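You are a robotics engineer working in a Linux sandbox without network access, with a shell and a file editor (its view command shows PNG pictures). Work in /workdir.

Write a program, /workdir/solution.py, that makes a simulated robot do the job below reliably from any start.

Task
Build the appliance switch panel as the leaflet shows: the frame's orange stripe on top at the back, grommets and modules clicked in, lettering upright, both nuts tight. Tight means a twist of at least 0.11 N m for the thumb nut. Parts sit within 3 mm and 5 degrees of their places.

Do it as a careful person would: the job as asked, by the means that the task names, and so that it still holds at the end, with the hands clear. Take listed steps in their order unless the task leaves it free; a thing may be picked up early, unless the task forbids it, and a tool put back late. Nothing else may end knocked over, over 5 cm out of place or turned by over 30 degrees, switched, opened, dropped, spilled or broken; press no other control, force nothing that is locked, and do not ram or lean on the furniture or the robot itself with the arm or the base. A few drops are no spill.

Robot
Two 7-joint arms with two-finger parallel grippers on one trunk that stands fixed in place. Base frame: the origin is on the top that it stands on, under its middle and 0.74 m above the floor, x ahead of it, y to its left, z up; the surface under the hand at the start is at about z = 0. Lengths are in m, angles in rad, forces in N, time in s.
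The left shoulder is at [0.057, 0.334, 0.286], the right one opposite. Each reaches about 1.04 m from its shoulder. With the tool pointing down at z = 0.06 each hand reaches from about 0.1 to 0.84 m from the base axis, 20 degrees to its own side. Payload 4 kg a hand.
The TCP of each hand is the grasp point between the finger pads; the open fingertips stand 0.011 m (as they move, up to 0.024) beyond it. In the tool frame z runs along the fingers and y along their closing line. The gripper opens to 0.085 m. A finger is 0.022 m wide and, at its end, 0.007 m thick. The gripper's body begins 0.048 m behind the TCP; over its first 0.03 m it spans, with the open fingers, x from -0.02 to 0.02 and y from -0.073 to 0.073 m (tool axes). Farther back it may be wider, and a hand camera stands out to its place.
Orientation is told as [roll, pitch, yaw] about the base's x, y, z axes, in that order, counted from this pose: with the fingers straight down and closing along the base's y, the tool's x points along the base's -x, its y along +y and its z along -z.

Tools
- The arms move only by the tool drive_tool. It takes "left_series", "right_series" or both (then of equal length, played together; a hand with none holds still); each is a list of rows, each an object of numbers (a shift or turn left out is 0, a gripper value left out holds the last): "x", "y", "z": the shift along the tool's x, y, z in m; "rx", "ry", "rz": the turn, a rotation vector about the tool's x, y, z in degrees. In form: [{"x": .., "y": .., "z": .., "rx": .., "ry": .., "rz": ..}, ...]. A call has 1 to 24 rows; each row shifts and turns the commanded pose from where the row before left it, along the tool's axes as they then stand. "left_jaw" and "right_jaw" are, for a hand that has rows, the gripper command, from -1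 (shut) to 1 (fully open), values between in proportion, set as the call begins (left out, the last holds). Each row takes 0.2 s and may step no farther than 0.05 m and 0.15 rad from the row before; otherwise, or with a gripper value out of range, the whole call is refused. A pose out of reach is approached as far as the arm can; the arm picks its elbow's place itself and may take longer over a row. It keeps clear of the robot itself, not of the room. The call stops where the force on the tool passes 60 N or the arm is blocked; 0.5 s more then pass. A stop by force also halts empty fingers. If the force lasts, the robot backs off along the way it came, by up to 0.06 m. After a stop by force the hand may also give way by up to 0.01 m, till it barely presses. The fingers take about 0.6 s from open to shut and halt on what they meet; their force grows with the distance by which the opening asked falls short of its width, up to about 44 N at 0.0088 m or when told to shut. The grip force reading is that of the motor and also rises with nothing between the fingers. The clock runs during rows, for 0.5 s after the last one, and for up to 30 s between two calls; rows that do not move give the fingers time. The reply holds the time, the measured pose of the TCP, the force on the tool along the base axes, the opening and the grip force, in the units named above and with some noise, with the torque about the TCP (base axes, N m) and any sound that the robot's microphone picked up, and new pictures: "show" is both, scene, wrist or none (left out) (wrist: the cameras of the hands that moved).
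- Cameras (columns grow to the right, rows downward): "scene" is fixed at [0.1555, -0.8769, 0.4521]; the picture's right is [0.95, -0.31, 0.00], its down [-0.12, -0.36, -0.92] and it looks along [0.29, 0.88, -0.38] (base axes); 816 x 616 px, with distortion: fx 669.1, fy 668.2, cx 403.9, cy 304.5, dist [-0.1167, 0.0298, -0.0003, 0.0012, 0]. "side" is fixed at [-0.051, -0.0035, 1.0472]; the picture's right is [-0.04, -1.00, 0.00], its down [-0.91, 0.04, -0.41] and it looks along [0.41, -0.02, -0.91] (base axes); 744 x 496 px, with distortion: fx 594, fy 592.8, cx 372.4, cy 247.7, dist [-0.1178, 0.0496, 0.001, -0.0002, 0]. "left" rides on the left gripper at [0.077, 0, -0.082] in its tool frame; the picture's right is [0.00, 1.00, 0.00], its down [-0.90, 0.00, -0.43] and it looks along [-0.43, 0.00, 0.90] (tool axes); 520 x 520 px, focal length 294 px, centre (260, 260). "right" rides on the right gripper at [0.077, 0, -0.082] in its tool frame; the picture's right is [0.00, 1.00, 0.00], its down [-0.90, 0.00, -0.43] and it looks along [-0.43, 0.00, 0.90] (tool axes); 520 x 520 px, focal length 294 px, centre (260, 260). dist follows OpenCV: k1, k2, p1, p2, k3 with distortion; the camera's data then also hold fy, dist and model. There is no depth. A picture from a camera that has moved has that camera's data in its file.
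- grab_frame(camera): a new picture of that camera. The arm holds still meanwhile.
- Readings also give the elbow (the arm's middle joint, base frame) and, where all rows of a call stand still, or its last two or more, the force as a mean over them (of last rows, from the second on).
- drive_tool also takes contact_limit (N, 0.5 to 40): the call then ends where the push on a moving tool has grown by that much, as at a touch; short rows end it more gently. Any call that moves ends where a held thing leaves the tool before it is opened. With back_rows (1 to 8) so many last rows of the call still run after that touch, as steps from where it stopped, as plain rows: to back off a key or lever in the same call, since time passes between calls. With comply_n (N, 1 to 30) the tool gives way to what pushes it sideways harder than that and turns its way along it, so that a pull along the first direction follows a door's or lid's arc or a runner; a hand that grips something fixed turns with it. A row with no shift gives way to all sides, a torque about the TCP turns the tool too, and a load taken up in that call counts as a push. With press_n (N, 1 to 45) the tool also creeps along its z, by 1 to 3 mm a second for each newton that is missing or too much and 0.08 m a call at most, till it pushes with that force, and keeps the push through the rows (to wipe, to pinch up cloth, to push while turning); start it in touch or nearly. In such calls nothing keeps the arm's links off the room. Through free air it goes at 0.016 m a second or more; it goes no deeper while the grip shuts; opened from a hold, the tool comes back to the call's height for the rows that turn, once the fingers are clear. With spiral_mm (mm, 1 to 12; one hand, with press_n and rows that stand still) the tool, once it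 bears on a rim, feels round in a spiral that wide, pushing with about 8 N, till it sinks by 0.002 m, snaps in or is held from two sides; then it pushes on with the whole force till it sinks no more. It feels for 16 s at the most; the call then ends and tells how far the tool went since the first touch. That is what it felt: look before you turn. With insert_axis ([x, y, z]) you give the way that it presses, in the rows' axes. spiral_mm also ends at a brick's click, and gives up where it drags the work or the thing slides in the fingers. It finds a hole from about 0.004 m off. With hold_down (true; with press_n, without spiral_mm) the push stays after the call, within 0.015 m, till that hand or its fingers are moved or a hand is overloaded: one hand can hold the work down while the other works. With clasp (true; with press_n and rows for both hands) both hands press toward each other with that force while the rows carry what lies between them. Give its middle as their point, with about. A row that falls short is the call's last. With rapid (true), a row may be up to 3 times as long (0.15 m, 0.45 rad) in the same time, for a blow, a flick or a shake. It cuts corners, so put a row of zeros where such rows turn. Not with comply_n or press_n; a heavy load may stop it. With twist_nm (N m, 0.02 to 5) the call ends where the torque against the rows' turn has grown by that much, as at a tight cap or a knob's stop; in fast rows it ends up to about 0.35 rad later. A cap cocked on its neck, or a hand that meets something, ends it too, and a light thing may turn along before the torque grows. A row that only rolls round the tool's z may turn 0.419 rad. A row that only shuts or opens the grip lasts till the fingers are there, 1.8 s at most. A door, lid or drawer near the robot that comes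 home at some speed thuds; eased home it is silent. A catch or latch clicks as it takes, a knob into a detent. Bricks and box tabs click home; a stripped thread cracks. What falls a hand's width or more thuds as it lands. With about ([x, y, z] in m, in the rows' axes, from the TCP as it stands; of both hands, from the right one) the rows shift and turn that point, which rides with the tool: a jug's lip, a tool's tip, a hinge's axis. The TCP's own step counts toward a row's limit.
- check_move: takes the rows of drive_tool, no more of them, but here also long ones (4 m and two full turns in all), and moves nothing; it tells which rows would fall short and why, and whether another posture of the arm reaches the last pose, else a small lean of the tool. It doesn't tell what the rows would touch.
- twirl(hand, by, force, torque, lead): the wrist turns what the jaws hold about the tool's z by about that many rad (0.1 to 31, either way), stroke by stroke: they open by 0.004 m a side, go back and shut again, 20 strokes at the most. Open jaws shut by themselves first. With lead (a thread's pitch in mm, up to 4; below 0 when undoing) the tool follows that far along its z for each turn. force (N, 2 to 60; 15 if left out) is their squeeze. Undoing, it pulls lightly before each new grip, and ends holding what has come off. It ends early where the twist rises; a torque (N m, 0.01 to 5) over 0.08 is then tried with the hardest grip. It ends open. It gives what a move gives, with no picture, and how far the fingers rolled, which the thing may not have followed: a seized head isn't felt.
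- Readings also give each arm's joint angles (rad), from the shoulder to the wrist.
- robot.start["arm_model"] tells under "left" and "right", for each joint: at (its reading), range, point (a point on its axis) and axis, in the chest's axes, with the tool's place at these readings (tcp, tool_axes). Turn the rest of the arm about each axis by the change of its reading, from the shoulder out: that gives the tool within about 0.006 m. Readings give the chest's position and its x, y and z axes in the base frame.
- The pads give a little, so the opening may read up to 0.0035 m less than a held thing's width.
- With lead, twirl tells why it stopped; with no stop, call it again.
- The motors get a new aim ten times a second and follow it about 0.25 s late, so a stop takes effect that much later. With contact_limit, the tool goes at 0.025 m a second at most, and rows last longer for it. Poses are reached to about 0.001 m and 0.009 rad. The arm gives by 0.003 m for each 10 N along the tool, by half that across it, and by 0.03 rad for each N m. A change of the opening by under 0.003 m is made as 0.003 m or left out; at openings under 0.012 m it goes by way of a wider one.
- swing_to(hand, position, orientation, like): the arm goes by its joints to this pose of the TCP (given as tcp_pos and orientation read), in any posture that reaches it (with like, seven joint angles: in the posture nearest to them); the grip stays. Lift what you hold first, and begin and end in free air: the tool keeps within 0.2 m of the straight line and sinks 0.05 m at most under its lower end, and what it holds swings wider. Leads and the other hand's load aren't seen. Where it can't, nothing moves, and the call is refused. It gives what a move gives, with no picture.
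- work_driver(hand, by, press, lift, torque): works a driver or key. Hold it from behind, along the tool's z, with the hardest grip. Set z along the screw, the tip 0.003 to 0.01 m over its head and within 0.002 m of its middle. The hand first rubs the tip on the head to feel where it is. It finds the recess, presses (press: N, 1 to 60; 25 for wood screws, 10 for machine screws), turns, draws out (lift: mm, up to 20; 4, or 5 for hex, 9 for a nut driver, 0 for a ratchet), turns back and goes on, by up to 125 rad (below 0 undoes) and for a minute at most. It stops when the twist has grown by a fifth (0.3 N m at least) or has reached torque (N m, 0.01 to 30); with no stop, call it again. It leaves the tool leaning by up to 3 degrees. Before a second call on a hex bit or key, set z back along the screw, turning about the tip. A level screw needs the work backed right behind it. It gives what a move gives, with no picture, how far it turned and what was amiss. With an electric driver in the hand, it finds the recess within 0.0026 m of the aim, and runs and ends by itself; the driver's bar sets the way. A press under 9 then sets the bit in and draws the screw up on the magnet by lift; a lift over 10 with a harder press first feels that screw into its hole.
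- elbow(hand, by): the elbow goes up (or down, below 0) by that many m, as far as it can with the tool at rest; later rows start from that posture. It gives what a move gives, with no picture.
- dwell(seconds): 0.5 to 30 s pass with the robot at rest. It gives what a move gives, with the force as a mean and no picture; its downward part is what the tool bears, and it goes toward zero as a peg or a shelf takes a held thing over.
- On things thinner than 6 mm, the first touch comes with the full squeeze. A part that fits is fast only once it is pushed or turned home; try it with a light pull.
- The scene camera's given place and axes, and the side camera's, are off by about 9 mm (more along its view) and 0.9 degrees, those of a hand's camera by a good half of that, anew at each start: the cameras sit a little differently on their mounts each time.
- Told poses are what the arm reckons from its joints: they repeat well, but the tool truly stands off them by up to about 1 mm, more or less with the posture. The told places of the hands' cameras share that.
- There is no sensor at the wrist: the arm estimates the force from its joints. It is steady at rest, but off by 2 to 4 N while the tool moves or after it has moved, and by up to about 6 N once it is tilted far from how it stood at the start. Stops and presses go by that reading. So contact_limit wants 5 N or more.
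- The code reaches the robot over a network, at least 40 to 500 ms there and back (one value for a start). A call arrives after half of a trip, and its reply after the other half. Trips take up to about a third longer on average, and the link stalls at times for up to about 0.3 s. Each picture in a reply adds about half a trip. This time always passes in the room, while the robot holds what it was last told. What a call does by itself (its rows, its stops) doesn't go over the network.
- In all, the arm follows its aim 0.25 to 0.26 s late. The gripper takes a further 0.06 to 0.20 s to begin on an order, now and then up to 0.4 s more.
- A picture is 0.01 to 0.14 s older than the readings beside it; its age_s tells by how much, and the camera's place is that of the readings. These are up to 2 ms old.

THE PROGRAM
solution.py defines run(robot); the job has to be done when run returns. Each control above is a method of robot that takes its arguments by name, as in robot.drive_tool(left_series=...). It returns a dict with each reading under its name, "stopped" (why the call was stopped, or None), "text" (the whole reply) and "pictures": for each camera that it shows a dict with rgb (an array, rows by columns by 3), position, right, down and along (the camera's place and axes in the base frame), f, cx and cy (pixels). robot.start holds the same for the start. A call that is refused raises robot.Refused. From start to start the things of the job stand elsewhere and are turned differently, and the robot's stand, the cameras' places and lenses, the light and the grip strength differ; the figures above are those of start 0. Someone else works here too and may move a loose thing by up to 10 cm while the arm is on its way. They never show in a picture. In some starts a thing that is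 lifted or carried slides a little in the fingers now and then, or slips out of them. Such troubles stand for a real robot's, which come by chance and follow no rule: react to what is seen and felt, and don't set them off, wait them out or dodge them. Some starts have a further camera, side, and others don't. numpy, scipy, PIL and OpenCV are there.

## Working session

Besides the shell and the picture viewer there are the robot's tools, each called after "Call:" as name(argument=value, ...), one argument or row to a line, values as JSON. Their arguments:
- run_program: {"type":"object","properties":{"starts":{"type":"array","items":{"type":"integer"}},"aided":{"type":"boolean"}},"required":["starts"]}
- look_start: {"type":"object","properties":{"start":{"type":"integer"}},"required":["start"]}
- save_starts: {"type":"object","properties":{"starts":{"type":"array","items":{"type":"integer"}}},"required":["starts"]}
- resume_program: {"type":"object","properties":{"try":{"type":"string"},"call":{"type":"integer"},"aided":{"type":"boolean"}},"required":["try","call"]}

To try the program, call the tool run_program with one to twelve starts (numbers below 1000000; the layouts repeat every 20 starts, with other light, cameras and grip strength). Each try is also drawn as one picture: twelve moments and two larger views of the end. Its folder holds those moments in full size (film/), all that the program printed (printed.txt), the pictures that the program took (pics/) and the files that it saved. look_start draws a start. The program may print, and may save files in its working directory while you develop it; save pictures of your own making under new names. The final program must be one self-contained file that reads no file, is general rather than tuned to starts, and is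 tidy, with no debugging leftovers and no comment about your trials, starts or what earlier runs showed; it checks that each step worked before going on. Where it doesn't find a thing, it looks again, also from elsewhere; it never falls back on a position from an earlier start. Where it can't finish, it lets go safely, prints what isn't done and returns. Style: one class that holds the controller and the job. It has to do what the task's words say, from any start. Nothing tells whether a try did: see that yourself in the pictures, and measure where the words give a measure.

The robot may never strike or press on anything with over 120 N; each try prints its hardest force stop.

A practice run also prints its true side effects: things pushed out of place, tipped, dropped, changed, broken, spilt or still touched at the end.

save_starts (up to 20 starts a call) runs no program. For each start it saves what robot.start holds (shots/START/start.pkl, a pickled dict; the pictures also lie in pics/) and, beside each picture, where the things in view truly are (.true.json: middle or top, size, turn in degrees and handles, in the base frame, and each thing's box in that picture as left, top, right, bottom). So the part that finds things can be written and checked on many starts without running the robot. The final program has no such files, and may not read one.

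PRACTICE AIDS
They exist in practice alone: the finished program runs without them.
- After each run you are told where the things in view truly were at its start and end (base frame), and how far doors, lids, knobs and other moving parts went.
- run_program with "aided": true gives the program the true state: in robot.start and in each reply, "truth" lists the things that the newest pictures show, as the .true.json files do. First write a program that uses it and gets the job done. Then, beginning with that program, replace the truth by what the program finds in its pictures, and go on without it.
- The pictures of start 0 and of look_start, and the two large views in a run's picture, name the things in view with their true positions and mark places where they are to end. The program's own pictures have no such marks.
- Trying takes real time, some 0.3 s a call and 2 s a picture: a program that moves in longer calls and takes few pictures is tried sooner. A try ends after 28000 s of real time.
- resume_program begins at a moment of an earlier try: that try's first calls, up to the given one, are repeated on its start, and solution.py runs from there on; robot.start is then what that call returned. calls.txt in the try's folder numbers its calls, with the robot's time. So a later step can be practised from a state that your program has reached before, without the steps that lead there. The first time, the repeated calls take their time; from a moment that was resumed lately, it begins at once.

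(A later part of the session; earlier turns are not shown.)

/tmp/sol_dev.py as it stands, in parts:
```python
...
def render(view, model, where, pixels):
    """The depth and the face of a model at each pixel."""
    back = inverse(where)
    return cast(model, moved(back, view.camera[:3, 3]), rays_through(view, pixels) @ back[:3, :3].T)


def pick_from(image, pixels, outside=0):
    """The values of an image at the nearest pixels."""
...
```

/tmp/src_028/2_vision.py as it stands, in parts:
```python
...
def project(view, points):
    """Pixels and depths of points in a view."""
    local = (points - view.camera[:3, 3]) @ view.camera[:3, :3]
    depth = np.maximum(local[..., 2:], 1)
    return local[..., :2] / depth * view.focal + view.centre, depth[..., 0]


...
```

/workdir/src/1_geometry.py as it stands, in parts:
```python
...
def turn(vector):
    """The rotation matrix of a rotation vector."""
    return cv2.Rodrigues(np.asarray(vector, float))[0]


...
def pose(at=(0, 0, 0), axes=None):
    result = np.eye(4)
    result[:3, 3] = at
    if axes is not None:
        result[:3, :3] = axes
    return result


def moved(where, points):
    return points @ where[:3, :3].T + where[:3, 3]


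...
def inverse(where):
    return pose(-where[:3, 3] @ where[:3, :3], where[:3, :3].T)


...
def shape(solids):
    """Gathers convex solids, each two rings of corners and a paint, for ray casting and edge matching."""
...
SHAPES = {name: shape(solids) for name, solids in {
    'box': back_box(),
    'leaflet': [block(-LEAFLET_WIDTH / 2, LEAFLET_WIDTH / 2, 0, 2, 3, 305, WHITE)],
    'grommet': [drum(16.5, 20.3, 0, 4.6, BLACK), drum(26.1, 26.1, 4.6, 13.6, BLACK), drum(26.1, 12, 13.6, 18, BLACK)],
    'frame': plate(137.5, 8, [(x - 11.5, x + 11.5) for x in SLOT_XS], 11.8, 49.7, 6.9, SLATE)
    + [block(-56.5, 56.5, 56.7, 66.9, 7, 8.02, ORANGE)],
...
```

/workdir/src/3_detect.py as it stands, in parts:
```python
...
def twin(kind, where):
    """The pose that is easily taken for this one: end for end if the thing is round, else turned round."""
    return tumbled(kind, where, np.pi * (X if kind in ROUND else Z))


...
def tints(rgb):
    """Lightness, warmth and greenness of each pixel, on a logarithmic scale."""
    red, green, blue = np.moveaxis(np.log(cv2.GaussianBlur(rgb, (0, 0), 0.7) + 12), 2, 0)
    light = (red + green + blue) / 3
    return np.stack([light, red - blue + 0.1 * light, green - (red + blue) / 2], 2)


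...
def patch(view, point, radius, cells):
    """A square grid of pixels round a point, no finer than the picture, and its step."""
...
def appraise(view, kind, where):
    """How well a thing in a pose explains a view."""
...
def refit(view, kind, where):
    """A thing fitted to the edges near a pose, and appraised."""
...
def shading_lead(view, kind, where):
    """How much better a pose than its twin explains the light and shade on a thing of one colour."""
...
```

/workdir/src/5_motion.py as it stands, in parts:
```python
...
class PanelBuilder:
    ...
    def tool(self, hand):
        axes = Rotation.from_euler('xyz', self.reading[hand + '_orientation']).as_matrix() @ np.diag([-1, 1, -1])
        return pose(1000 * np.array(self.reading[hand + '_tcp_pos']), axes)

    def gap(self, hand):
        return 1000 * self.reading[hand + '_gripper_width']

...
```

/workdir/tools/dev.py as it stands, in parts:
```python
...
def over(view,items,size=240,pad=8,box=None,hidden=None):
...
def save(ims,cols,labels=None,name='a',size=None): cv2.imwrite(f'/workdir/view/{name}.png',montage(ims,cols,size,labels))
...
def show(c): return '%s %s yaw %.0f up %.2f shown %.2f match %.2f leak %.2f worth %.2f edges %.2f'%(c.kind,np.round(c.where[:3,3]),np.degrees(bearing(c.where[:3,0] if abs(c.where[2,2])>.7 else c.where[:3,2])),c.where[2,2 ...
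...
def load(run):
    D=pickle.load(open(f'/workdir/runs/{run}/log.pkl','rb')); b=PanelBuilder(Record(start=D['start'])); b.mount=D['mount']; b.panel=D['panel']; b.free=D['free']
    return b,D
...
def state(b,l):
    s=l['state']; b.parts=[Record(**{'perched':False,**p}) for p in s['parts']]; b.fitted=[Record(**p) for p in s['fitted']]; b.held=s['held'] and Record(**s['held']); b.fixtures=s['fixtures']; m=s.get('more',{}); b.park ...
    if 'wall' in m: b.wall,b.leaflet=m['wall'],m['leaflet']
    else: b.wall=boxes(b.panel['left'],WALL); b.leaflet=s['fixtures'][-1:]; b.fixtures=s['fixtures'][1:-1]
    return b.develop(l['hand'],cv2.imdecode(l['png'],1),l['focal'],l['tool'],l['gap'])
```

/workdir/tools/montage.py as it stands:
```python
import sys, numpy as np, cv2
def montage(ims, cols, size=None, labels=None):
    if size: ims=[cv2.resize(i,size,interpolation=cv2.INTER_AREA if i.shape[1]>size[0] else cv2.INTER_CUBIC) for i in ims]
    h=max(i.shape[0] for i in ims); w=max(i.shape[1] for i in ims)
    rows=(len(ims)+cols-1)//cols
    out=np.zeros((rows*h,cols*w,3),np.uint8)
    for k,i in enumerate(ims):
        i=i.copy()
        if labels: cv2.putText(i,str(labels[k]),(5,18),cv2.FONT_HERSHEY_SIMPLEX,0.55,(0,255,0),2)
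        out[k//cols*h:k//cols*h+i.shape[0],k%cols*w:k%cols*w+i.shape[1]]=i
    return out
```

```bash
cd /workdir; sed -n 70,140p runs/029_start131/dbg.txt | cut -c1-150; cat > /tmp/a.py <<'E'
exec(open('/workdir/tools/dev.py').read())
b,D=load('029_start118')
P=b.panel['right']
for name,tag,k,r in D['calls']:
    if name=='drive_tool' and 630<r['time']<655:
        b.reading=r; T=inverse(P)@b.tool('right')
        print('%.1f'%r['time'],tag,{a:v for a,v in k.items() if 'series' not in a},len(k.get('right_series',[])),T[:3,3].round(1),T[:3,2].round(2),T[:3,1].round(2),'gap %.1f'%b.gap('right'),r['right_contact_force'],str(r['stopped'])[:70])
E
OMP_NUM_THREADS=1 python3 /tmp/a.py; cat src/4_hand.py | sed -n 1,256p
```

```text
 764 PLAN grommet grommet@[365 124]^-1.0 left FREE cost 36.7 lean 0
 812   picked gap 25.7 free moved 0.8 #53
 822   let go
 828   recovered grommet [465. 125.   0.] 0 ['grommet@[465 125]^-1.0 z18']
 828 PLAN grommet grommet@[465 125]^-1.0 left STAGE cost 27.3 lean 40
 872   picked gap 25.7 stand moved 18.0 #55
 875   inhand [ 0.  -0.   0.3] [-0.   0.1  0. ] e0.99 #56
 883   set down ['grommet@[465 125]^1.0']
 883 PLAN grommet grommet@[465 125]^1.0 left direct cost 0.1 lean 0
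Trying again, since the grommet looked different from close by.
 896 PLAN grommet grommet@[465 125]^-1.0 left STAGE cost 27.4 lean 40
 942   picked gap 26.0 stand moved 18.0 #58
 946   inhand [-0.2 -0.  -0. ] [ 0. -0. -0.] e0.99 #59
 954   set down ['grommet@[465 -15]^1.0']
 954 PLAN grommet grommet@[465 -15]^1.0 left direct cost 0.1 lean 0
Trying again, since the grommet looked different from close by.
 967 PLAN grommet grommet@[465 -15]^-1.0 left STAGE cost 27.7 lean 40
1011   picked gap 25.7 stand moved 18.0 #61
1017   inhand [ 0.4  0.  -0.1] [ 0.  0. -0.] e0.99 #62
1026   set down ['grommet@[535 440]^1.0']
1026 PLAN grommet grommet@[535 440]^1.0 left direct cost 0.1 lean 0
Trying again, since the grommet looked different from close by.
1039 PLAN grommet grommet@[534 439]^-1.0 left STAGE cost 27.1 lean 40
1069   picked gap 25.7 stand moved 18.0 #64
1074   inhand [-0.1  0.1  0.1] [ 0.  0. -0.] e0.99 #65
1083   set down ['grommet@[465 125]^1.0']
1083 PLAN grommet grommet@[465 125]^1.0 left direct cost 0.1 lean 0
Trying again, since the grommet looked different from close by.
1096 PLAN grommet grommet@[464 124]^-1.0 left STAGE cost 27.4 lean 40
1143   picked gap 25.7 stand moved 18.0 #67
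1147   inhand [-0.3  0.1  0.1] [ 0. -0. -0.] e0.99 #68
1155   set down ['grommet@[465 -15]^1.0']
1155 PLAN grommet grommet@[465 -15]^1.0 left direct cost 0.1 lean 0
Trying again, since the grommet looked different from close by.
1168 PLAN grommet grommet@[464 -15]^-1.0 left STAGE cost 27.7 lean 40
1213   picked gap 25.7 stand moved 18.0 #70
1224   inhand [-0.1 -0.  -0.1] [ 0. -0. -0.] e0.99 #71
1232   set down ['grommet@[ 570 -120]^1.0']
1232 PLAN grommet grommet@[ 570 -120]^1.0 right direct cost 0.9 lean 0
Trying again, since the grommet looked different from close by.
1257 PLAN grommet grommet@[ 572 -120]^-1.0 left STAGE cost 28.4 lean 40
1304   picked gap 26.0 stand moved 18.1 #73
1308   inhand [ 0.1  0.  -0.5] [-0.   0.2 -0. ] e0.97 #74
1316   set down ['grommet@[500 -15]^1.0']
1316 PLAN grommet grommet@[500 -15]^1.0 left direct cost 0.1 lean 0
Trying again, since the grommet looked different from close by.
1322 PLAN grommet grommet@[501 -15]^-1.0 left STAGE cost 28.7 lean 40
1356   picked gap 25.7 stand moved 18.0 #76
1368   inhand [-0.1 -0.  -0.4] [-0.   0.1 -0. ] e0.98 #77
1376   set down ['grommet@[535 440]^1.0']
1376 PLAN grommet grommet@[535 440]^1.0 left direct cost 0.1 lean 0
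Trying again, since the grommet looked different from close by.
1381 PLAN grommet grommet@[535 439]^-1.0 left STAGE cost 27.1 lean 40
1404   picked gap 25.7 stand moved 18.0 #79
1412   inhand [ 0.5  0.  -0.2] [ 0.  0. -0.] e0.99 #80
1420   set down ['grommet@[465 125]^1.0']
1420 PLAN grommet grommet@[465 125]^1.0 left direct cost 0.1 lean 0
Trying again, since the grommet looked different from close by.
1433 PLAN grommet grommet@[465 125]^-1.0 left STAGE cost 27.4 lean 40
1484   picked gap 25.7 stand moved 18.0 #82
1484 FAIL the grommet could not be fitted
1488 PLAN frame frame@[ 243 -156]^1.0 left direct cost 0.0 lean 1
1504   picked gap 55.2 fit moved 2.9 #83
1508   inhand [-0.1  1.3 -0.3] [-0.  -0.1  0.2] e0.48 #84
1508   seat [-0.2  0.2 -0. ] [-0. -0. -0.]
1519   lower rise -0.5 [-0.6  0.3]  stopped in row 1 (left hand): 
1524   SEATED [-0.1 -0.4 -1.1] [ 0.2 -0.1 -0.1] e0.53 #85
1524 PLAN blue rocker blue rocker@[417 333]^1.0 left direct cost 0.0 lean 1
1540   picked gap 34.1 fit moved 3.2 #86
1544   inhand [-0.1 -0.1  0.4] [0.  0.2 0.2] e0.73 #87
1544   seat [ 0.3 -1.  -0. ] [0. 0. 0.]
630.4 cross {'right_jaw': -0.16146568226684377} 5 [-53.2 -41.6 119.3] [ 0.    0.34 -0.94] [ 1. -0.  0.] gap 34.8 [-0.4, 0.0, -1.8] None
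631.5 pick {'show': 'wrist'} 1 [-53.  -41.2 119.5] [ 0.    0.34 -0.94] [ 1. -0.  0.] gap 34.8 [-0.5, 0.3, -1.9] None
633.7 pick {} 1 [-54.2 -44.2  90.1] [-0.    0.34 -0.94] [ 1. -0. -0.] gap 34.8 [0.7, 0.6, -1.4] None
636.4 pick {'contact_limit': 10} 1 [-55.2 -43.4  45.9] [ 0.    0.34 -0.94] [1.   0.01 0.  ] gap 34.8 [-1.1, 1.1, -0.3] None
637.6 pick {} 2 [-55.  -43.9  45.9] [-0.    0.34 -0.94] [ 1.  0. -0.] gap 34.8 [-0.3, 1.1, 3.1] None
638.9 pick {} 2 [-54.8 -44.1  45.9] [-0.    0.34 -0.94] [ 1.  0. -0.] gap 34.8 [-0.7, 2.4, 2.7] None
640.1 pick {} 2 [-54.9 -44.1  45.8] [-0.    0.34 -0.94] [ 1.  0. -0.] gap 34.8 [-0.8, 2.3, 4.2] None
641.8 pick {'right_jaw': -1.0} 3 [-56.2 -44.2  46.4] [-0.    0.35 -0.94] [ 1.  0. -0.] gap 28.0 [2.0, 3.1, 2.1] None
643.5 pick {'contact_limit': 30} 2 [-56.2 -44.1  46.4] [ 0.    0.34 -0.94] [1. 0. 0.] gap 28.0 [0.7, 0.9, -0.1] stopped in row 1 (right hand): the held thing left the tool; the comma
644.8  {} 2 [-56.8 -43.7  47.1] [ 0.03  0.34 -0.94] [ 1.   -0.01  0.03] gap 28.0 [0.1, -0.3, -3.6] stopped in row 2 (right hand): the force on the tool passed its limit 
646.8 cross {} 21 [-56.5 -40.7  49.9] [ 0.02  0.26 -0.96] [ 1.   -0.01  0.02] gap 28.4 [0.7, -1.8, -2.2] stopped in row 4 (right hand): the force on the tool passed its limit 
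648.9 cross {} 22 [-56.5 -40.   51.4] [ 0.01  0.21 -0.98] [ 1.   -0.01  0.01] gap 28.4 [-1.2, 0.9, -2.8] stopped in row 4 (right hand): the force on the tool passed its limit 
650.7 cross {} 24 [-56.6 -39.1  52.2] [ 0.02  0.16 -0.99] [ 1.   -0.01  0.02] gap 28.4 [-0.8, -0.8, -1.4] stopped in row 3 (right hand): the force on the tool passed its limit 
653.1 cross {} 22 [-56.3 -38.   52.8] [ 0.    0.11 -0.99] [ 1.   -0.01  0.  ] gap 28.4 [-2.3, 0.4, -0.9] stopped in row 3 (right hand): the force on the tool passed its limit 


# ---------------------------------------------------------------- arms and hands

HANDS = ('left', 'right')
DOWN = np.diag([1.0, -1, -1])
UPPER_ARM, FOREARM, WRIST_BACK = 420, 314, 310
LINK_RADII = 52, 45
NEAREST, FARTHEST = 256, 716
WIDEST = 85
STILL = {'x': 0.0}
MAST = np.vstack([boxes(pose(), [(-47, 47, -47, 47, 0, 55), (-125, 45, -28, 28, 55, 115)]),
                  boxes(pose((-10, 0, 100), turn(-0.24 * Y)), [(-20, 20, -20, 20, 0, 700)])])


def hand_axes(heading, lean=0):
    """A hand that points down with its camera toward a heading, then leans toward the camera's side."""
    return turn(heading * Z) @ turn(lean * Y) @ DOWN


def split_axes(axes):
    """A hand's axes as a tilt (a rotation vector) and a heading."""
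    tilt = swing(-Z, axes[:, 2])
    return tilt, bearing(turn(-tilt) @ axes[:, 0])


def finger_length(gap):
    """How far the fingertips stand beyond the TCP at an opening."""
    return np.sqrt(57.5 ** 2 - (gap / 2 - 5.6) ** 2) - 33


def hand_boxes(where, gap):
    """The room that a hand takes: fingers, linkage, body, camera and wrist."""
    tip, half = finger_length(gap), gap / 2
    spans = []
    for side in (-1, 1):
        spans += [(-11, 11, side * half, side * (half + 7.5), tip - 38, tip),
                  (-8, 8, side * (half + 7), side * (half + 14), tip - 42, tip - 6),
                  (-16, 16, side * half, side * (half + 33), tip - 62, tip - 38)]
    return boxes(where, spans + [(-20, 20, -77, 77, -95, -48), (-42, 42, -42, 42, -330, -98),
                                 (-57, -36, -20, 20, -121, -84), (40, 99, -16, 16, -125, -84),
                                 (30, 83, -52, 52, -175, -138)])


def link_boxes(shoulder, elbow, wrist):
    """The room that the upper arm and the forearm take."""
    return np.vstack([boxes(pose(start, turn(swing(Z, unit(end - start)))),
                            [(-half, half, -half, half, 0, np.linalg.norm(end - start) + half)])
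                      for start, end, half in zip((shoulder, elbow), (elbow, wrist), LINK_RADII)])


def steps_along(start, path):
    """Poses, each within one row of the last, that lead from a pose through others."""
    steps = []
    for goal in path:
        vector = turn_vector(start[:3, :3].T @ goal[:3, :3])
        way = goal[:3, 3] - start[:3, 3]
        count = int(max(np.ceil(np.linalg.norm(way) / 45), np.ceil(np.linalg.norm(vector) / 0.14), 1))
        steps += [pose(start[:3, 3] + way * share, start[:3, :3] @ turn(vector * share))
                  for share in np.arange(1, count + 1) / count]
        start = goal
    return steps


def rows_along(start, steps):
    changes = [inverse(one) @ other for one, other in zip([start] + steps, steps)]
    values = [np.r_[change[:3, 3] / 1000, np.degrees(turn_vector(change[:3, :3]))].tolist() for change in changes]
    return [dict(zip(('x', 'y', 'z', 'rx', 'ry', 'rz'), row)) for row in values]


def arm_of(start, hand):
    """An arm's joints in the base frame, as they stand at the start."""
    model = start['arm_model'][hand]
    chest = pose(1000 * np.array(start['chest position']), np.transpose(start['chest axes']))
    points = moved(chest, 1000 * np.array(model['point']))
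    tool = pose(1000 * np.array(model['tcp']), Rotation.from_matrix(np.transpose(model['tool_axes'])).as_matrix())
    arm = Record(angles=np.array(model['at']), limits=np.transpose(model['range']), points=points, tool=chest @ tool,
                 axes=np.array([unit(chest[:3, :3] @ axis) for axis in model['axis']]),
                 shoulder=np.r_[points[0, :2], points[1, 2]], side=np.sign(points[0, 1]))
    # With all angles at zero the arm points straight up, and each joint turns about y or z, one way or the other.
    arm.senses = np.sign((Y + Z) @ stance(arm, np.zeros(7)).jacobian[3:])
    return arm


def stance(arm, angles):
    """An arm at some joint angles: its tool's pose, its joints' places, its Jacobian and its room to the limits."""
    chain, points, axes = np.eye(4), [], []
    for point, axis, change in zip(arm.points, arm.axes, angles - arm.angles):
        points.append(moved(chain, point))
        axes.append(chain[:3, :3] @ axis)
        spin = turn(axis * change)
        chain = chain @ pose(point - spin @ point, spin)
    tool, points, axes = chain @ arm.tool, np.array(points), np.array(axes)
    return Record(angles=angles, tool=tool, joints=points[1::2],
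                  jacobian=np.c_[np.cross(axes, tool[:3, 3] - points) / 1000, axes].T,
                  spare=min((angles - arm.limits[0]).min(), (arm.limits[1] - angles).min()))


def tracked(arm, now, goal):
    """The stance after the least motion of the joints that brings the tool to a pose nearby, as the robot does it."""
    for share in (0.5, 1, 1):
        error = np.r_[(goal - now.tool)[:3, 3] / 1000, turn_vector(goal[:3, :3] @ now.tool[:3, :3].T)]
        step = now.jacobian.T @ np.linalg.solve(now.jacobian @ now.jacobian.T + 1e-5 * np.eye(6), error)
        now = stance(arm, now.angles + share * step)
    return now


def posture(arm, where):
    """An arm with its elbow up and its hand in a pose: its joints, their reach, and the wrist's bend and roll."""
    wrist = where[:3, 3] - WRIST_BACK * where[:3, 2]
    reach = np.linalg.norm(wrist - arm.shoulder)
    ahead = (wrist - arm.shoulder) / reach
    along = min(max((UPPER_ARM ** 2 - FOREARM ** 2 + reach ** 2) / (2 * reach), -UPPER_ARM), UPPER_ARM)
    elbow = arm.shoulder + along * ahead + np.sqrt(UPPER_ARM ** 2 - along ** 2) * unit(Z - ahead * ahead[2])
    forearm = unit(wrist - elbow) @ where[:3, :3]
    return Record(joints=(arm.shoulder, elbow, wrist), reach=reach, bend=angle_between(forearm, Z),
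                  roll=np.arctan2(-forearm[1], forearm[0]))


def plain_stance(arm, where):
    """The stance for a pose of the hand in which the elbow is up and neither the upper arm nor the wrist is twisted."""
    plain = posture(arm, where)
    upper_arm, forearm = map(unit, np.diff(plain.joints, axis=0))
    outward = unit((plain.joints[2] - arm.shoulder) * (1, 1, 0))
    side = np.cross(Z, outward)
    shoulder = bearing(outward), np.arctan2(upper_arm @ outward, upper_arm[2]), 0
    wrist = np.arctan2(where[:3, 2] @ side, where[:3, 2] @ np.cross(side, forearm)), plain.bend, plain.roll
    angles = np.array([*shoulder, angle_between(upper_arm, forearm), *wrist])
    return tracked(arm, stance(arm, angles * arm.senses), where)


def to_polar(arm, where):
    """A hand's pose as the wrist's distance and bearing from the shoulder, and the hand's height, roll and tilt."""
    tilt, heading = split_axes(where[:3, :3])
    wrist = where[:3, 3] - WRIST_BACK * where[:3, 2] - arm.shoulder
    angle = bearing(wrist)
    return np.array([np.hypot(*wrist[:2]), angle, where[2, 3], angle - heading, *(turn(-angle * Z) @ tilt)[:2]])


def from_polar(arm, values):
    """The pose for such values, with the wrist kept within the arm's reach."""
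    radius, angle, height, roll, *tilt = values
    axes = turn(angle * Z) @ turn([*tilt, 0]) @ hand_axes(-roll)
    rise = height - WRIST_BACK * axes[2, 2] - arm.shoulder[2]
    radius = np.clip(radius, *np.sqrt(np.maximum(np.square([NEAREST + 8, FARTHEST]) - rise ** 2, 150 ** 2)))
    return pose(arm.shoulder + turn(angle * Z) @ (radius, 0, rise) + WRIST_BACK * axes[:, 2], axes)


def arc(arm, start, end):
    """Poses about a row apart from one set of polar values to another."""
    coarse = [from_polar(arm, values) for values in np.linspace(start, end, 5)]
    rows = 4 * (np.array([apart(*pair) for pair in zip(coarse, coarse[1:])]) / (44, 0.135)).max()
    return [from_polar(arm, values) for values in np.linspace(start, end, int(rows) + 2)[1:]]


# ---------------------------------------------------------------- the panel and its parts

# The panel as the leaflet shows it, step by step: each part's kind and its seat in the panel's axes.
STEPS = ([('grommet', (x, 0, 15)) for x in (-HOLE_X, HOLE_X)] + [('frame', (0, 0, RIM_TOP))]
         + [(kind, (x, ROW_Y, 44)) for kind, x in zip(ROCKERS, SLOT_XS)]
         + [('fuse module', (x, -ROW_Y, 44)) for x in SLOT_XS]
         + [(kind, (x, -ROW_Y, 60.5)) for kind, x in zip(CARRIERS * 2, SLOT_XS)]
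         + [('cover', (0, 0, COVER_TOP - 11))] + [('nut', (x, 0, COVER_TOP)) for x in (-STUD_X, STUD_X)])
# The room that the box takes, about where the leaflet leans behind it, and the wall behind that, in the panel's axes.
BOX_WALLS = [(-100, 100, -95, 95, 0, BOARD_TOP)] + [span for side in (-1, 1) for span in (
    (side * 67.8, side * 70, -70, 70, 0, RIM_TOP), (-70, 70, side * 67.8, side * 70, 0, RIM_TOP))]
BOX_ROOM = BOX_WALLS + [span for side in (-1, 1) for span in (
    (side * 55, side * 68, -6, 6, RIM_TOP - 3, RIM_TOP), (side * 58, side * 63.2, -2.6, 2.6, RIM_TOP, STUD_TOP))]
SLOPE = pose((0, 235, 0), turn(-np.radians(30) * X))
WALL = [(-2000, 2000, 425, 600, 0, 2000)]
# Points of the bench to look at for parts, in the panel's axes, and the cells in which its free places are kept.
LOOKOUTS = [(-370, 120, 0), (-320, -140, 0), (-130, 130, 0), (-90, -190, 0),
            (90, -190, 0), (130, 130, 0), (320, -140, 0), (350, 120, 0)]
# The distance and the camera's headings for a first look over the bench, and for a second.
SWEEPS = [(320, (0, np.pi, -QUARTER)), (260, (QUARTER, 2.4, 0.7, -2.4, -0.7))]
# The views of a thing from all round, each as the camera's heading, the hand's lean and the distance.
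ROUND_TOUR = [(2.0, -0.23, 330), (1.0, 0.25, 260), (0, -0.5, 240), (-1.1, 0, 230), (-2.2, 0.2, 270)]
BENCH_GRID = np.stack(np.meshgrid(np.arange(-200, 900, 5.0), np.arange(-750, 750, 5.0), 0, indexing='ij'), 3)[:, :, 0]

# The grips in which a part is fitted: the fingertips' place on it, the hand's heading and the width between the pads.
SEAT_GRIPS = {
    'grommet': [((0, 0, 7), 0, 26)],
    'frame': [((0, y, 1), -QUARTER, 55) for y in (-ROW_Y, ROW_Y)],
    'rocker': [((0, 0, 25.5), 0, 34)],
    'module': [((0, 0, 25.5), 0, 34)],
    'carrier': [((0, 0, 21), 0, 24)],
    'cover': [((0, 0, 6.5), 0, 26)] + [((x, y, 6.5), 0, 22.5) for x in (-30, 0, 30) for y in (-61.5, 61.5)]
    + [((x, y, 6.5), QUARTER, 20) for x in (-62.8, 62.8) for y in (-ROW_Y, ROW_Y)],
    'nut': [((0, 0, 7), 0, 15.5)],
}
# The grips in which a part is stood up or shifted: its widths along x, y and z, and the height of its waist.
WAISTS = {'grommet': (26, 26, 18, 11), 'rocker': (25, 42, 40, 22), 'module': (25, 42, 35.3, 22),
          'carrier': (12, 24, 31, 18), 'nut': (15.5, 15.5, 17.6, 11)}
# The height of a part's bottom at which it meets the rim of its seat, and the force that drives it home.
ENTRIES = {'grommet': (FLOOR_TOP, 45), 'frame': (STUD_TOP, 10), 'rocker': (FRAME_TOP, 45), 'module': (FRAME_TOP, 45),
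           'carrier': (79.3, 22), 'nut': (STUD_TOP, 5)}
PLAY, CARRIER_TOP = 9, 91.5
# The height of the fingertips while they turn a nut, just clear of the modules, and the twist that it gets, in N m.
NUT_GRIP, NUT_TORQUE = 83, 0.2


def seat_grips(kind):
    """The hand's poses on a part, in the part's axes, in which it can be fitted, each with its width and cost."""
    leans = (0, -0.14, 0.14, -0.3, 0.3) if kind in OUTLINES else (0,)
    for spin, (tips, heading, width), lean in product((0, np.pi), SEAT_GRIPS[family(kind)], leans):
        axes = hand_axes(heading + spin, lean)
        cost = 14 * abs(lean) + (20 if np.hypot(*tips[:2]) > 60 else 0)
        yield pose(tips + 7 * abs(lean) * Z - axes[:, 2] * finger_length(width), axes), width, cost


def waist_grips(kind, where):
    """The hand's poses on a part, in the part's axes, in which it can be taken up from how it lies."""
    model, (*widths, height) = SHAPES[kind], WAISTS[family(kind)]
    floor = moved(where, model.corners)[:, 2].min()
    ways = list(zip(where[:3, :3].T, widths, (height, height, widths[2] / 2), (0, 0, 3)))
    for axis, width, middle, cost in ways[kind in ROUND:]:
        if abs(axis[2]) > 0.4:
            continue
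        waist, across = moved(where, middle * Z), unit(np.cross(axis, Z))
        level = turn(swing(unit(axis * (1, 1, 0)), axis))
        shifts = [0 * Z] + [model.radius / 4 * way for way in (across, -across, Z)]
        choices = [(lean, shift) for lean in (0, -0.35, 0.35, 0.52, -0.7, -1.0) for shift in shifts[:1 if lean else 4]]
        for heading in bearing(axis) + np.array([-QUARTER, QUARTER]):
            for lean, shift in choices:
                axes = level @ hand_axes(heading, lean)
                depth = min((waist[2] - floor - 2.5 - 11 * abs(np.sin(lean))) / np.cos(lean), 7)
                tool = pose(waist + shift - axes[:, 2] * (finger_length(width) - depth), axes)
                # Pads that stop short of a round part's middle squeeze it out.
                if depth > -5 or kind not in ROUND:
                    yield inverse(where) @ tool, width, cost + abs(lean) + max(3 - depth, 0) / 2 + 2 * shift.any()


def rough_grips(kind, where):
    """The hand's poses on a part, in the part's axes, in which it can be got out of a tight place anyhow."""
    corners, middle = moved(where, SHAPES[kind].corners), moved(where, SHAPES[kind].middle)
    for heading, lean in product(np.radians(range(0, 360, 15)), (0, -0.35, 0.35)):
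        axes = hand_axes(heading, lean)
        across = (corners - middle) @ axes[:, 1]
        width, centre = np.ptp(across), middle + axes[:, 1] * (across.min() + across.max()) / 2
        for depth in (5, 1, -3):
            at = centre - axes[:, 2] * (finger_length(width) - depth)
            yield inverse(where) @ pose(at, axes), width, 24 + width / 4 - depth / 2 + 3 * abs(lean)


def can_rest(kind, down, grip, width):
    """Whether a hand can set a part down on the bench with one of its directions down."""
    tool = laid(SHAPES[kind], down, 0, np.zeros(3)) @ grip
    return tool[2, 2] < -0.36 and lowest(hand_boxes(tool, width)) > 0.3


def pad_freedom(tool, where, gap):
    """The twists by which a part is likely to be off between the pads."""
    lever = where[:3, 3] - moved(tool, (finger_length(gap) - 5) * Z)
    turns = tool[:3, :3].T * np.array([[0.009], [0.015], [0.008]])
    shifts = tool[:3, :3].T * np.array([[1], [0.4], [0.4]])
    return np.vstack([np.c_[turns, np.cross(turns, lever)], np.c_[0 * shifts, shifts]])
```

```bash
cd /workdir; cat > /tmp/a.py <<'E'
exec(open('/workdir/tools/dev.py').read())
b,D=load('029_start131')
ims=[];lab=[]
for i in (18,19,40,41,42,43,44,47,54,55,56,57):
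    l=D['log'][i]; v=state(b,l)
    T=[t for t in (l['truth'] or []) if 'grommet' in t['name']]
    print(i,l['tag'],[(np.round(np.array(t['centre'])*1000),t['tilt']) for t in T])
    if b.held: w=v.tool@inverse(b.held.grip)
    else:
        c=[p for p in b.parts if p.kind=='grommet']
        if c: w=min(c,key=lambda p:np.linalg.norm(p.where[:3,3]-v.tool[:3,3])).where
        else: w=pose((465,125,0))
    for ww in (w,twin('grommet',w)):
        f=refit(v,'grommet',ww) if not b.held else appraise(v,'grommet',ww)
        print('    ',show(f),'score %.2f'%f.score,'lead %.3f'%shading_lead(v,'grommet',f.where))
    im=over(v,[('grommet',w)],size=300,pad=14); ims.append(over(v,[],size=300,box=(*project(v,moved(w,SHAPES['grommet'].middle))[0],1.5*30*v.focal/project(v,w[:3,3])[1]))); lab.append('%d %.1f'%(i,w[2,2]))
save(ims,4,lab)
E
OMP_NUM_THREADS=1 python3 /tmp/a.py; grep -n "grommet" src/1_geometry.py src/2_vision.py
```

```text
18 pick [(array([180., -19.,   9.]), 0), (array([440.,  54.,   9.]), 180)]
     grommet [440.  53.   0.] yaw -8 up 0.98 shown 1.00 match 0.95 leak 0.00 worth 1.65 edges 0.60 score 0.84 lead 0.001
     grommet [438.  57.  18.] yaw -5 up -0.98 shown 1.00 match 0.95 leak 0.00 worth 1.66 edges 0.52 score 0.65 lead -0.047
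19 inspect [(array([180., -19.,   9.]), 0), (array([315., 135., 106.]), 168)]
     grommet [314. 136.  97.] yaw 90 up 1.00 shown 0.92 match 0.85 leak 0.25 worth 1.25 edges 0.30 score 0.49 lead -0.157
     grommet [315. 135. 115.] yaw 90 up -1.00 shown 0.93 match 0.85 leak 0.25 worth 1.24 edges 0.26 score 0.33 lead 0.157
40 look [(array([180., -19.,   9.]), 0), (array([466., 124.,   9.]), 180)]
     grommet [178. -21.  -0.] yaw -3 up 1.00 shown 0.00 match 0.00 leak 0.00 worth 0.00 edges 0.00 score -0.00 lead 0.000
     grommet [178. -21.  18.] yaw -3 up -1.00 shown 0.00 match 0.00 leak 0.00 worth 0.00 edges 0.00 score -0.12 lead 0.000
41 pick [(array([180., -19.,   9.]), 0), (array([466., 124.,   9.]), 180)]
     grommet [179. -19.  -0.] yaw -4 up 1.00 shown 1.00 match 0.97 leak 0.02 worth 1.70 edges 0.91 score 1.17 lead 0.455
     grommet [178. -19.  18.] yaw -4 up -1.00 shown 1.00 match 0.97 leak 0.02 worth 1.69 edges 0.60 score 0.73 lead -0.377
42 inspect [(array([315., 135., 106.]), 0), (array([466., 124.,   9.]), 180)]
     grommet [315. 136.  97.] yaw -89 up 1.00 shown 0.90 match 0.92 leak 0.16 worth 1.41 edges 0.48 score 0.69 lead -0.183
     grommet [315. 136. 115.] yaw -89 up -1.00 shown 0.90 match 0.92 leak 0.16 worth 1.41 edges 0.28 score 0.37 lead 0.183
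43 pick [(array([315., 136.,  24.]), 0), (array([466., 124.,   9.]), 180)]
     grommet [466. 124.  18.] yaw -0 up -1.00 shown 1.00 match 0.98 leak 0.01 worth 1.69 edges 0.64 score 0.78 lead 0.052
     grommet [466. 124.  -0.] yaw -0 up 1.00 shown 1.00 match 0.98 leak 0.01 worth 1.69 edges 0.99 score 1.24 lead -0.043
44 inspect [(array([315., 136.,  24.]), 0), (array([289., 443.,  72.]), 90)]
     grommet [288. 449.  73.] yaw -80 up -0.00 shown 0.93 match 0.63 leak 0.05 worth 0.62 edges 0.17 score 0.20 lead -0.016
     grommet [291. 431.  73.] yaw 100 up 0.00 shown 0.93 match 0.63 leak 0.05 worth 0.62 edges 0.19 score 0.22 lead 0.016
47 pick [(array([315., 136.,  24.]), 0), (array([288., 448.,  12.]), 42)]
     grommet [286. 447.   0.] yaw -2 up 1.00 shown 1.00 match 0.93 leak 0.01 worth 1.54 edges 0.53 score 0.76 lead 0.168
     grommet [285. 447.  18.] yaw 2 up -1.00 shown 1.00 match 0.92 leak 0.01 worth 1.53 edges 0.45 score 0.56 lead -0.157
54 look [(array([315., 136.,  24.]), 0), (array([466., 125.,   9.]), 180)]
     grommet [465. 125.  -0.] yaw 1 up 1.00 shown 1.00 match 0.94 leak 0.00 worth 1.55 edges 0.96 score 1.19 lead -0.201
     grommet [465. 125.  18.] yaw -1 up -1.00 shown 1.00 match 0.94 leak 0.00 worth 1.55 edges 0.55 score 0.67 lead 0.183
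55 pick [(array([315., 136.,  24.]), 0), (array([466., 125.,   9.]), 180)]
     grommet [466. 125.  18.] yaw -0 up -1.00 shown 1.00 match 0.98 leak 0.01 worth 1.70 edges 0.58 score 0.72 lead -0.047
     grommet [466. 125.  -0.] yaw -0 up 1.00 shown 1.00 match 0.98 leak 0.01 worth 1.70 edges 0.99 score 1.24 lead 0.046
56 inspect [(array([315., 136.,  24.]), 0), (array([465., 125.,  69.]), 180)]
     grommet [464. 125.  59.] yaw 60 up 1.00 shown 0.90 match 0.90 leak 0.00 worth 1.36 edges 0.97 score 1.18 lead -0.006
     grommet [464. 125.  77.] yaw 60 up -1.00 shown 0.90 match 0.90 leak 0.00 worth 1.37 edges 0.37 score 0.45 lead 0.006
57 pick [(array([315., 136.,  24.]), 0), (array([466., 125.,   9.]), 180)]
     grommet [465. 125.  -0.] yaw 59 up 1.00 shown 1.00 match 0.96 leak 0.00 worth 1.68 edges 0.84 score 1.09 lead -0.232
     grommet [465. 125.  18.] yaw 59 up -1.00 shown 1.00 match 0.96 leak 0.00 worth 1.68 edges 0.73 score 0.86 lead 0.216
src/1_geometry.py:259:    'grommet': [drum(16.5, 20.3, 0, 4.6, BLACK), drum(26.1, 26.1, 4.6, 13.6, BLACK), drum(26.1, 12, 13.6, 18, BLACK)],
```

View /workdir/view/a.png

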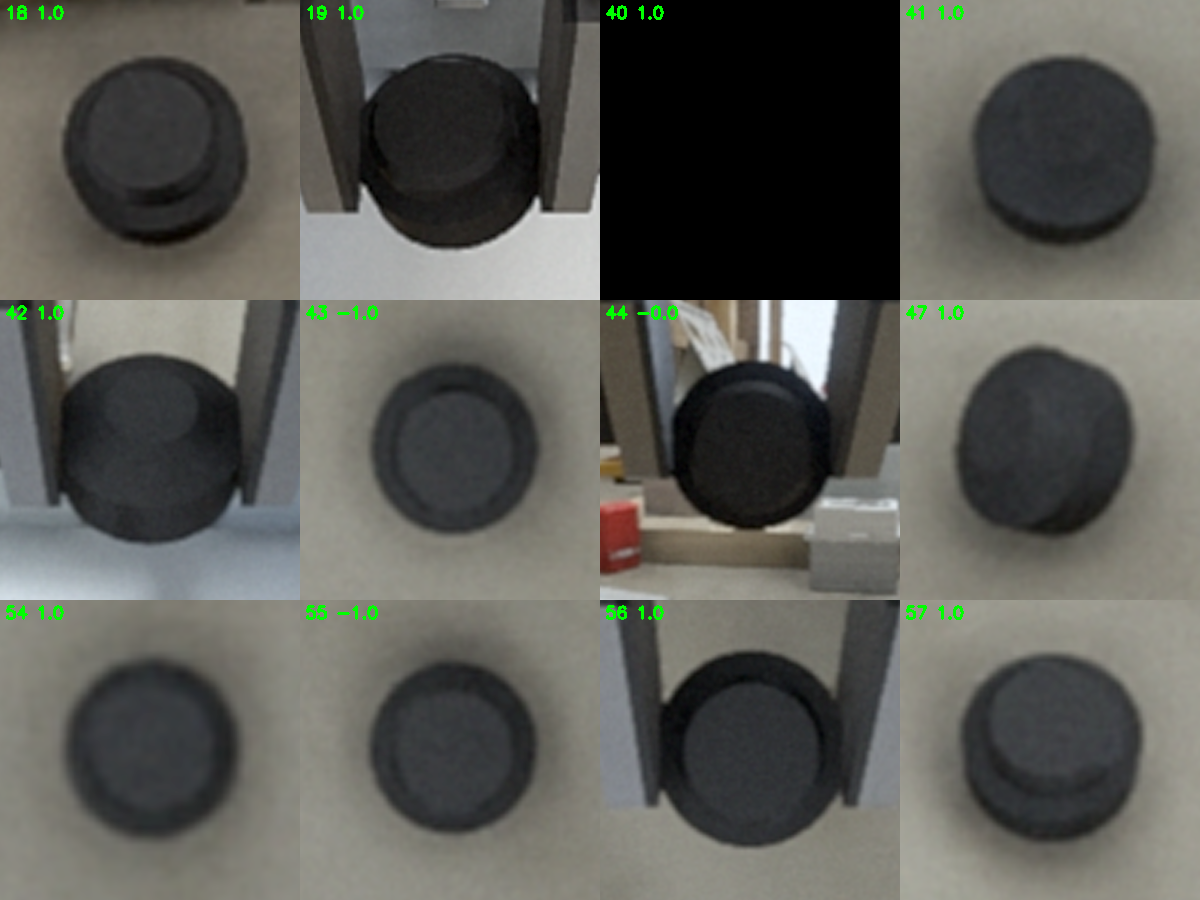

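```bash
cd /workdir; ls -d runs/*/log.pkl | wc -l; grep -n "facets" src/*.py | head; sed -n '/^def drum/,/^def /p;/^def solid/,/^def /p' src/1_geometry.py; cat > /tmp/a.py <<'E'
exec(open('/workdir/tools/dev.py').read())
import os
S=[]
for f in sorted(glob.glob('runs/02[2-9]*/log.pkl')):
    run=f.split('/')[1]
    try: b,D=load(run)
    except Exception as e: print(run,e); continue
    n=0
    for i,l in enumerate(D['log']):
        if not l.get('truth') or l['tag'] not in ('pick','look','inspect'): continue
        for t in l['truth']:
            if 'grommet' not in t['name'] or t['tilt'] not in (0,180): continue
            c=np.array(t['centre'])*1000
            if not (abs(c[2]-9)<1 or abs(c[2]-29)<1): continue
            cam=l['tool']@b.mount[l['hand']]
            p=moved(inverse(cam),c)
            if not(60<p[2]<300 and max(abs(p[:2]))/p[2]<0.75): continue
            if t['tilt']==0 and (i<12 and n>1): continue
            try: v=state(b,l)
            except Exception as e: continue
            R=turn(np.pi*X) if t['tilt'] else np.eye(3)
            w=pose(c-R@SHAPES['grommet'].middle,R)
            u=w if not t['tilt'] else twin('grommet',w)
            f1=refit(v,'grommet',u)
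            if f1.shown<0.8 or f1.match<0.6: continue
            w=f1.where if not t['tilt'] else twin('grommet',f1.where)
            px=project(v,c)[0]; x0,y0=np.maximum(np.int32(px-70),0)
            v2=Record(tints=v.tints[y0:y0+140,x0:x0+140].copy(),rgb=v.rgb[y0:y0+140,x0:x0+140].copy(),hidden=v.hidden[y0:y0+140,x0:x0+140].copy(),camera=v.camera,focal=v.focal,centre=v.centre-(x0,y0),blockers=v.blockers,likeness={},bench=v.bench)
            S.append(dict(run=run,i=i,tag=l['tag'],tilt=t['tilt'],view=vars(v2),where=w,depth=p[2])); n+=1
    print(run,n,flush=True)
pickle.dump(S,open('/tmp/groms.pkl','wb')); print(len(S),sum(s['tilt']>0 for s in S))
E
OMP_NUM_THREADS=1 timeout 560 python3 /tmp/a.py | tail -3
```

```text
107
src/1_geometry.py:191:    facets = np.unique(np.c_[np.rint(np.vstack(normals)), paints], axis=0, return_inverse=True)[1].ravel()
src/1_geometry.py:193:    return Record(normals=np.vstack(normals), offsets=np.concatenate(offsets), edges=np.vstack(edges), facets=facets,
src/3_detect.py:165:            facet = np.where(face < 0, -1, model.facets[face])
def drum(lower, upper, z0, z1, paint, x=0, sides=20):
    angle = np.arange(sides) * 2 * np.pi / sides
    circle = np.c_[np.cos(angle), np.sin(angle), 0 * angle] / 2
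    return circle * lower + (x, 0, z0), circle * upper + (x, 0, z1), paint


def shape(solids):
029_start129 7
029_start131 50
815 379
```

```bash
cd /workdir; sed -n 165,200p src/1_geometry.py; cat > /tmp/a.py <<'E'
exec(open('/workdir/tools/dev.py').read())
S=pickle.load(open('/tmp/groms.pkl','rb'))
def lead2(view,kind,where,mode):
    model = SHAPES[kind]
    grid, step = patch(view, moved(where, model.middle), model.radius, 80)
    pixels = grid.reshape(-1, 2)
    faces = [render(view, model, one, pixels)[1].reshape(grid.shape[:2]) for one in (where, twin(kind, where))]
    inside = (np.min(faces, 0) >= 0) & ~pick_from(view.hidden, grid, True)
    inside = cv2.erode(np.uint8(inside), np.ones((5, 5), np.uint8)) > 0
    if inside.sum() < 100: return 0
    light, errors = pick_from(view.tints[..., 0], grid[inside]), []
    for face in faces:
        if mode==0: f=[model.normals[face], model.paints[face]]
        if mode==1: f=[model.normals[face], model.owner[face]]
        if mode==2: f=[model.normals[face], np.eye(3)[model.owner[face]]]
        if mode==3: f=[model.normals[face], (np.abs(model.normals[face][...,2])>0.99)*(model.owner[face]!=1)]
        looks = cv2.GaussianBlur(np.float32(np.dstack(f)), (0, 0), 0.9 / step)
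        terms = np.c_[looks[inside], grid[inside], np.ones(len(light))]
        errors.append(np.std(light - terms @ np.linalg.lstsq(terms, light, rcond=1e-6)[0]) + 1e-3)
    return np.log(errors[1] / errors[0])
R=[]
for s in S:
    v=Record(**s['view'])
    R.append([s['tilt']>0,s['depth']]+[lead2(v,'grommet',s['where'],m) for m in range(4)])
R=np.array(R,float); np.save('/tmp/R.npy',R)
for t in (0,1):
  for lo,hi in ((0,170),(170,230),(230,300)):
    m=(R[:,0]==t)&(R[:,1]>lo)&(R[:,1]<=hi)
    print('over' if t else 'up',lo,hi,m.sum())
    for k in range(4): print('    mode',k,np.percentile(R[m,2+k],[0,2,10,50,90]).round(3),'neg %.2f'%(R[m,2+k]<0).mean())
E
OMP_NUM_THREADS=1 timeout 560 python3 /tmp/a.py
```

```text
    return block(-width / 2, width / 2, -length / 2, length / 2, z0, z1, paint)


def drum(lower, upper, z0, z1, paint, x=0, sides=20):
    angle = np.arange(sides) * 2 * np.pi / sides
    circle = np.c_[np.cos(angle), np.sin(angle), 0 * angle] / 2
    return circle * lower + (x, 0, z0), circle * upper + (x, 0, z1), paint


def shape(solids):
    """Gathers convex solids, each two rings of corners and a paint, for ray casting and edge matching."""
    normals, offsets, edges, paints = [], [], [], []
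    for low, high, paint in solids:
        ahead = np.roll(np.arange(len(low)), -1)
        caps = [np.cross(cap[1] - cap[0], cap[2] - cap[0]) for cap in (low, high)]
        normal = np.vstack([np.cross(high[ahead] - low, high - low[ahead])] + caps)
        anchor = np.vstack([low, low[0], high[0]])
        outward = np.sign(((anchor - (low + high).mean(0) / 2) * normal).sum(1))
        normal *= (outward / np.linalg.norm(normal, axis=1))[:, None]
        normals.append(normal)
        offsets.append((normal * anchor).sum(1))
        edges.append(np.stack([np.vstack([low, high, low]), np.vstack([low[ahead], high[ahead], high])], 1))
        paints += [paint] * len(normal)
    corners = np.vstack(edges)[:, 0]
    counts = [len(offset) for offset in offsets]
    span = np.c_[corners.min(0), corners.max(0)]
    facets = np.unique(np.c_[np.rint(np.vstack(normals)), paints], axis=0, return_inverse=True)[1].ravel()
    pieces = [np.c_[some.min((0, 1)), some.max((0, 1))] for some in edges]
    return Record(normals=np.vstack(normals), offsets=np.concatenate(offsets), edges=np.vstack(edges), facets=facets,
                  first=np.cumsum([0] + counts[:-1]), owner=np.repeat(np.arange(len(counts)), counts),
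                  paints=np.array(paints), corners=corners, pieces=pieces, span=span, middle=span.mean(1),
                  radius=np.linalg.norm(corners - span.mean(1), axis=1).max())


def cast(model, origin, rays):
    """The depth along each ray and the face that it meets (inf and -1 for none)."""
up 0 170 2
    mode 0 [0.05 0.07 0.11 0.36 0.61] neg 0.00
    mode 1 [0.04 0.05 0.1  0.33 0.56] neg 0.00
    mode 2 [0.02 0.03 0.08 0.32 0.56] neg 0.00
    mode 3 [0.06 0.07 0.12 0.35 0.58] neg 0.00
up 170 230 229
    mode 0 [-0.1  -0.    0.03  0.49  0.8 ] neg 0.02
    mode 1 [-0.13 -0.02  0.03  0.56  0.79] neg 0.03
    mode 2 [-0.18 -0.03  0.02  0.55  0.78] neg 0.06
    mode 3 [-0.11 -0.02  0.08  0.6   0.87] neg 0.03
up 230 300 205
    mode 0 [-0.21  0.06  0.28  0.67  0.87] neg 0.01
    mode 1 [-0.21  0.01  0.42  0.66  0.81] neg 0.01
    mode 2 [-0.21  0.    0.42  0.66  0.81] neg 0.02
    mode 3 [-0.22  0.01  0.15  0.5   0.76] neg 0.01
over 0 170 9
    mode 0 [-0.15 -0.12 -0.    0.47  0.65] neg 0.11
    mode 1 [-0.2  -0.15  0.04  0.49  0.67] neg 0.11
    mode 2 [-0.2  -0.15  0.05  0.49  0.67] neg 0.11
    mode 3 [0.11 0.12 0.16 0.57 0.66] neg 0.00
over 170 230 257
    mode 0 [-0.22 -0.05  0.01  0.24  0.51] neg 0.09
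    mode 1 [-0.24 -0.09  0.19  0.57  0.82] neg 0.04
    mode 2 [-0.23 -0.07  0.2   0.59  0.83] neg 0.03
    mode 3 [-0.18 -0.03  0.2   0.53  0.81] neg 0.03
over 230 300 113
    mode 0 [-0.12 -0.03  0.07  0.31  0.64] neg 0.04
    mode 1 [-0.21 -0.01  0.16  0.36  0.8 ] neg 0.04
    mode 2 [-0.27 -0.    0.16  0.36  0.81] neg 0.03
    mode 3 [-0.04  0.04  0.15  0.34  0.77] neg 0.02
```

```bash
cd /workdir; cat > /tmp/a.py <<'E'
exec(open('/workdir/tools/dev.py').read())
S=pickle.load(open('/tmp/groms.pkl','rb'))
def lead2(view,kind,where,modes):
    model = SHAPES[kind]
    grid, step = patch(view, moved(where, model.middle), model.radius, 80)
    pixels = grid.reshape(-1, 2)
    faces = [render(view, model, one, pixels)[1].reshape(grid.shape[:2]) for one in (where, twin(kind, where))]
    inside = (np.min(faces, 0) >= 0) & ~pick_from(view.hidden, grid, True)
    inside = cv2.erode(np.uint8(inside), np.ones((5, 5), np.uint8)) > 0
    if inside.sum() < 100: return [0]*len(modes)
    out=[]
    ends=np.abs(model.normals[:,2])*(model.offsets-model.normals@model.middle)>8.9
    for mode in modes:
      light, errors = pick_from(view.tints[..., 0], grid[inside]), []
      for face in faces:
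        if mode==3: f=[model.normals[face], (np.abs(model.normals[face][...,2])>0.99)*(model.owner[face]!=1)]
        if mode==4: f=[model.normals[face], (np.abs(model.normals[face][...,2])>0.99)*(model.owner[face]!=1), model.owner[face]]
        if mode==5: f=[model.normals[face], model.offsets[face]-model.normals[face]@model.middle]
        if mode==6: f=[model.normals[face], (np.abs(model.normals[face][...,2])>0.99)*(model.owner[face]!=1), model.owner[face]==1]
        looks = cv2.GaussianBlur(np.float32(np.dstack(f)), (0, 0), 0.9 / step)
        terms = np.c_[looks[inside], grid[inside], np.ones(len(light))]
        errors.append(np.std(light - terms @ np.linalg.lstsq(terms, light, rcond=1e-6)[0]) + 1e-3)
      out.append(np.log(errors[1] / errors[0]))
    return out
R=[];M=(3,4,5,6)
for s in S:
    v=Record(**s['view'])
    R.append([s['tilt']>0,s['depth'],s['where'][2,3]-18*(s['tilt']>0)]+lead2(v,'grommet',s['where'],M))
R=np.array(R,float); np.save('/tmp/R.npy',R)
for t in (0,1):
  for box in (0,1):
    m=(R[:,0]==t)&((R[:,2]>10)==box)
    print('over' if t else 'up','box' if box else 'bench',m.sum())
    if m.sum():
      for k in range(4): print('    mode',M[k],np.percentile(R[m,3+k],[0,2,10,50,90]).round(3),'neg %.2f'%(R[m,3+k]<0).mean())
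bad=[k for k in np.argsort(R[:,3])[:24]]
ims=[over(Record(**S[k]['view']),[('grommet',S[k]['where'])],size=200,pad=6) for k in bad]
save(ims,6,['%s#%d %d %.2f'%(S[k]['run'].replace('start',''),S[k]['i'],S[k]['tilt'],R[k,3]) for k in bad])
E
OMP_NUM_THREADS=1 timeout 560 python3 /tmp/a.py
```

```text
up bench 302
    mode 3 [-0.17  0.05  0.21  0.54  0.77] neg 0.01
    mode 4 [-0.28 -0.19 -0.1   0.16  0.49] neg 0.25
    mode 5 [-0.06  0.17  0.35  0.62  0.81] neg 0.01
    mode 6 [-0.28 -0.19 -0.08  0.16  0.49] neg 0.25
up box 134
    mode 3 [-0.22 -0.06  0.02  0.57  0.91] neg 0.06
    mode 4 [-0.24 -0.12 -0.05  0.1   0.75] neg 0.31
    mode 5 [-0.22 -0.06  0.02  0.6   0.91] neg 0.05
    mode 6 [-0.24 -0.12 -0.05  0.1   0.75] neg 0.31
over bench 250
    mode 3 [-0.03  0.11  0.22  0.53  0.81] neg 0.00
    mode 4 [0.09 0.17 0.25 0.6  0.83] neg 0.00
    mode 5 [-0.02  0.14  0.23  0.56  0.81] neg 0.01
    mode 6 [0.11 0.16 0.25 0.6  0.83] neg 0.00
over box 129
    mode 3 [-0.18 -0.1   0.03  0.45  0.79] neg 0.07
    mode 4 [-0.05  0.    0.13  0.56  0.86] neg 0.02
    mode 5 [-0.21 -0.11  0.04  0.47  0.81] neg 0.09
    mode 6 [-0.05  0.    0.13  0.57  0.86] neg 0.02
```

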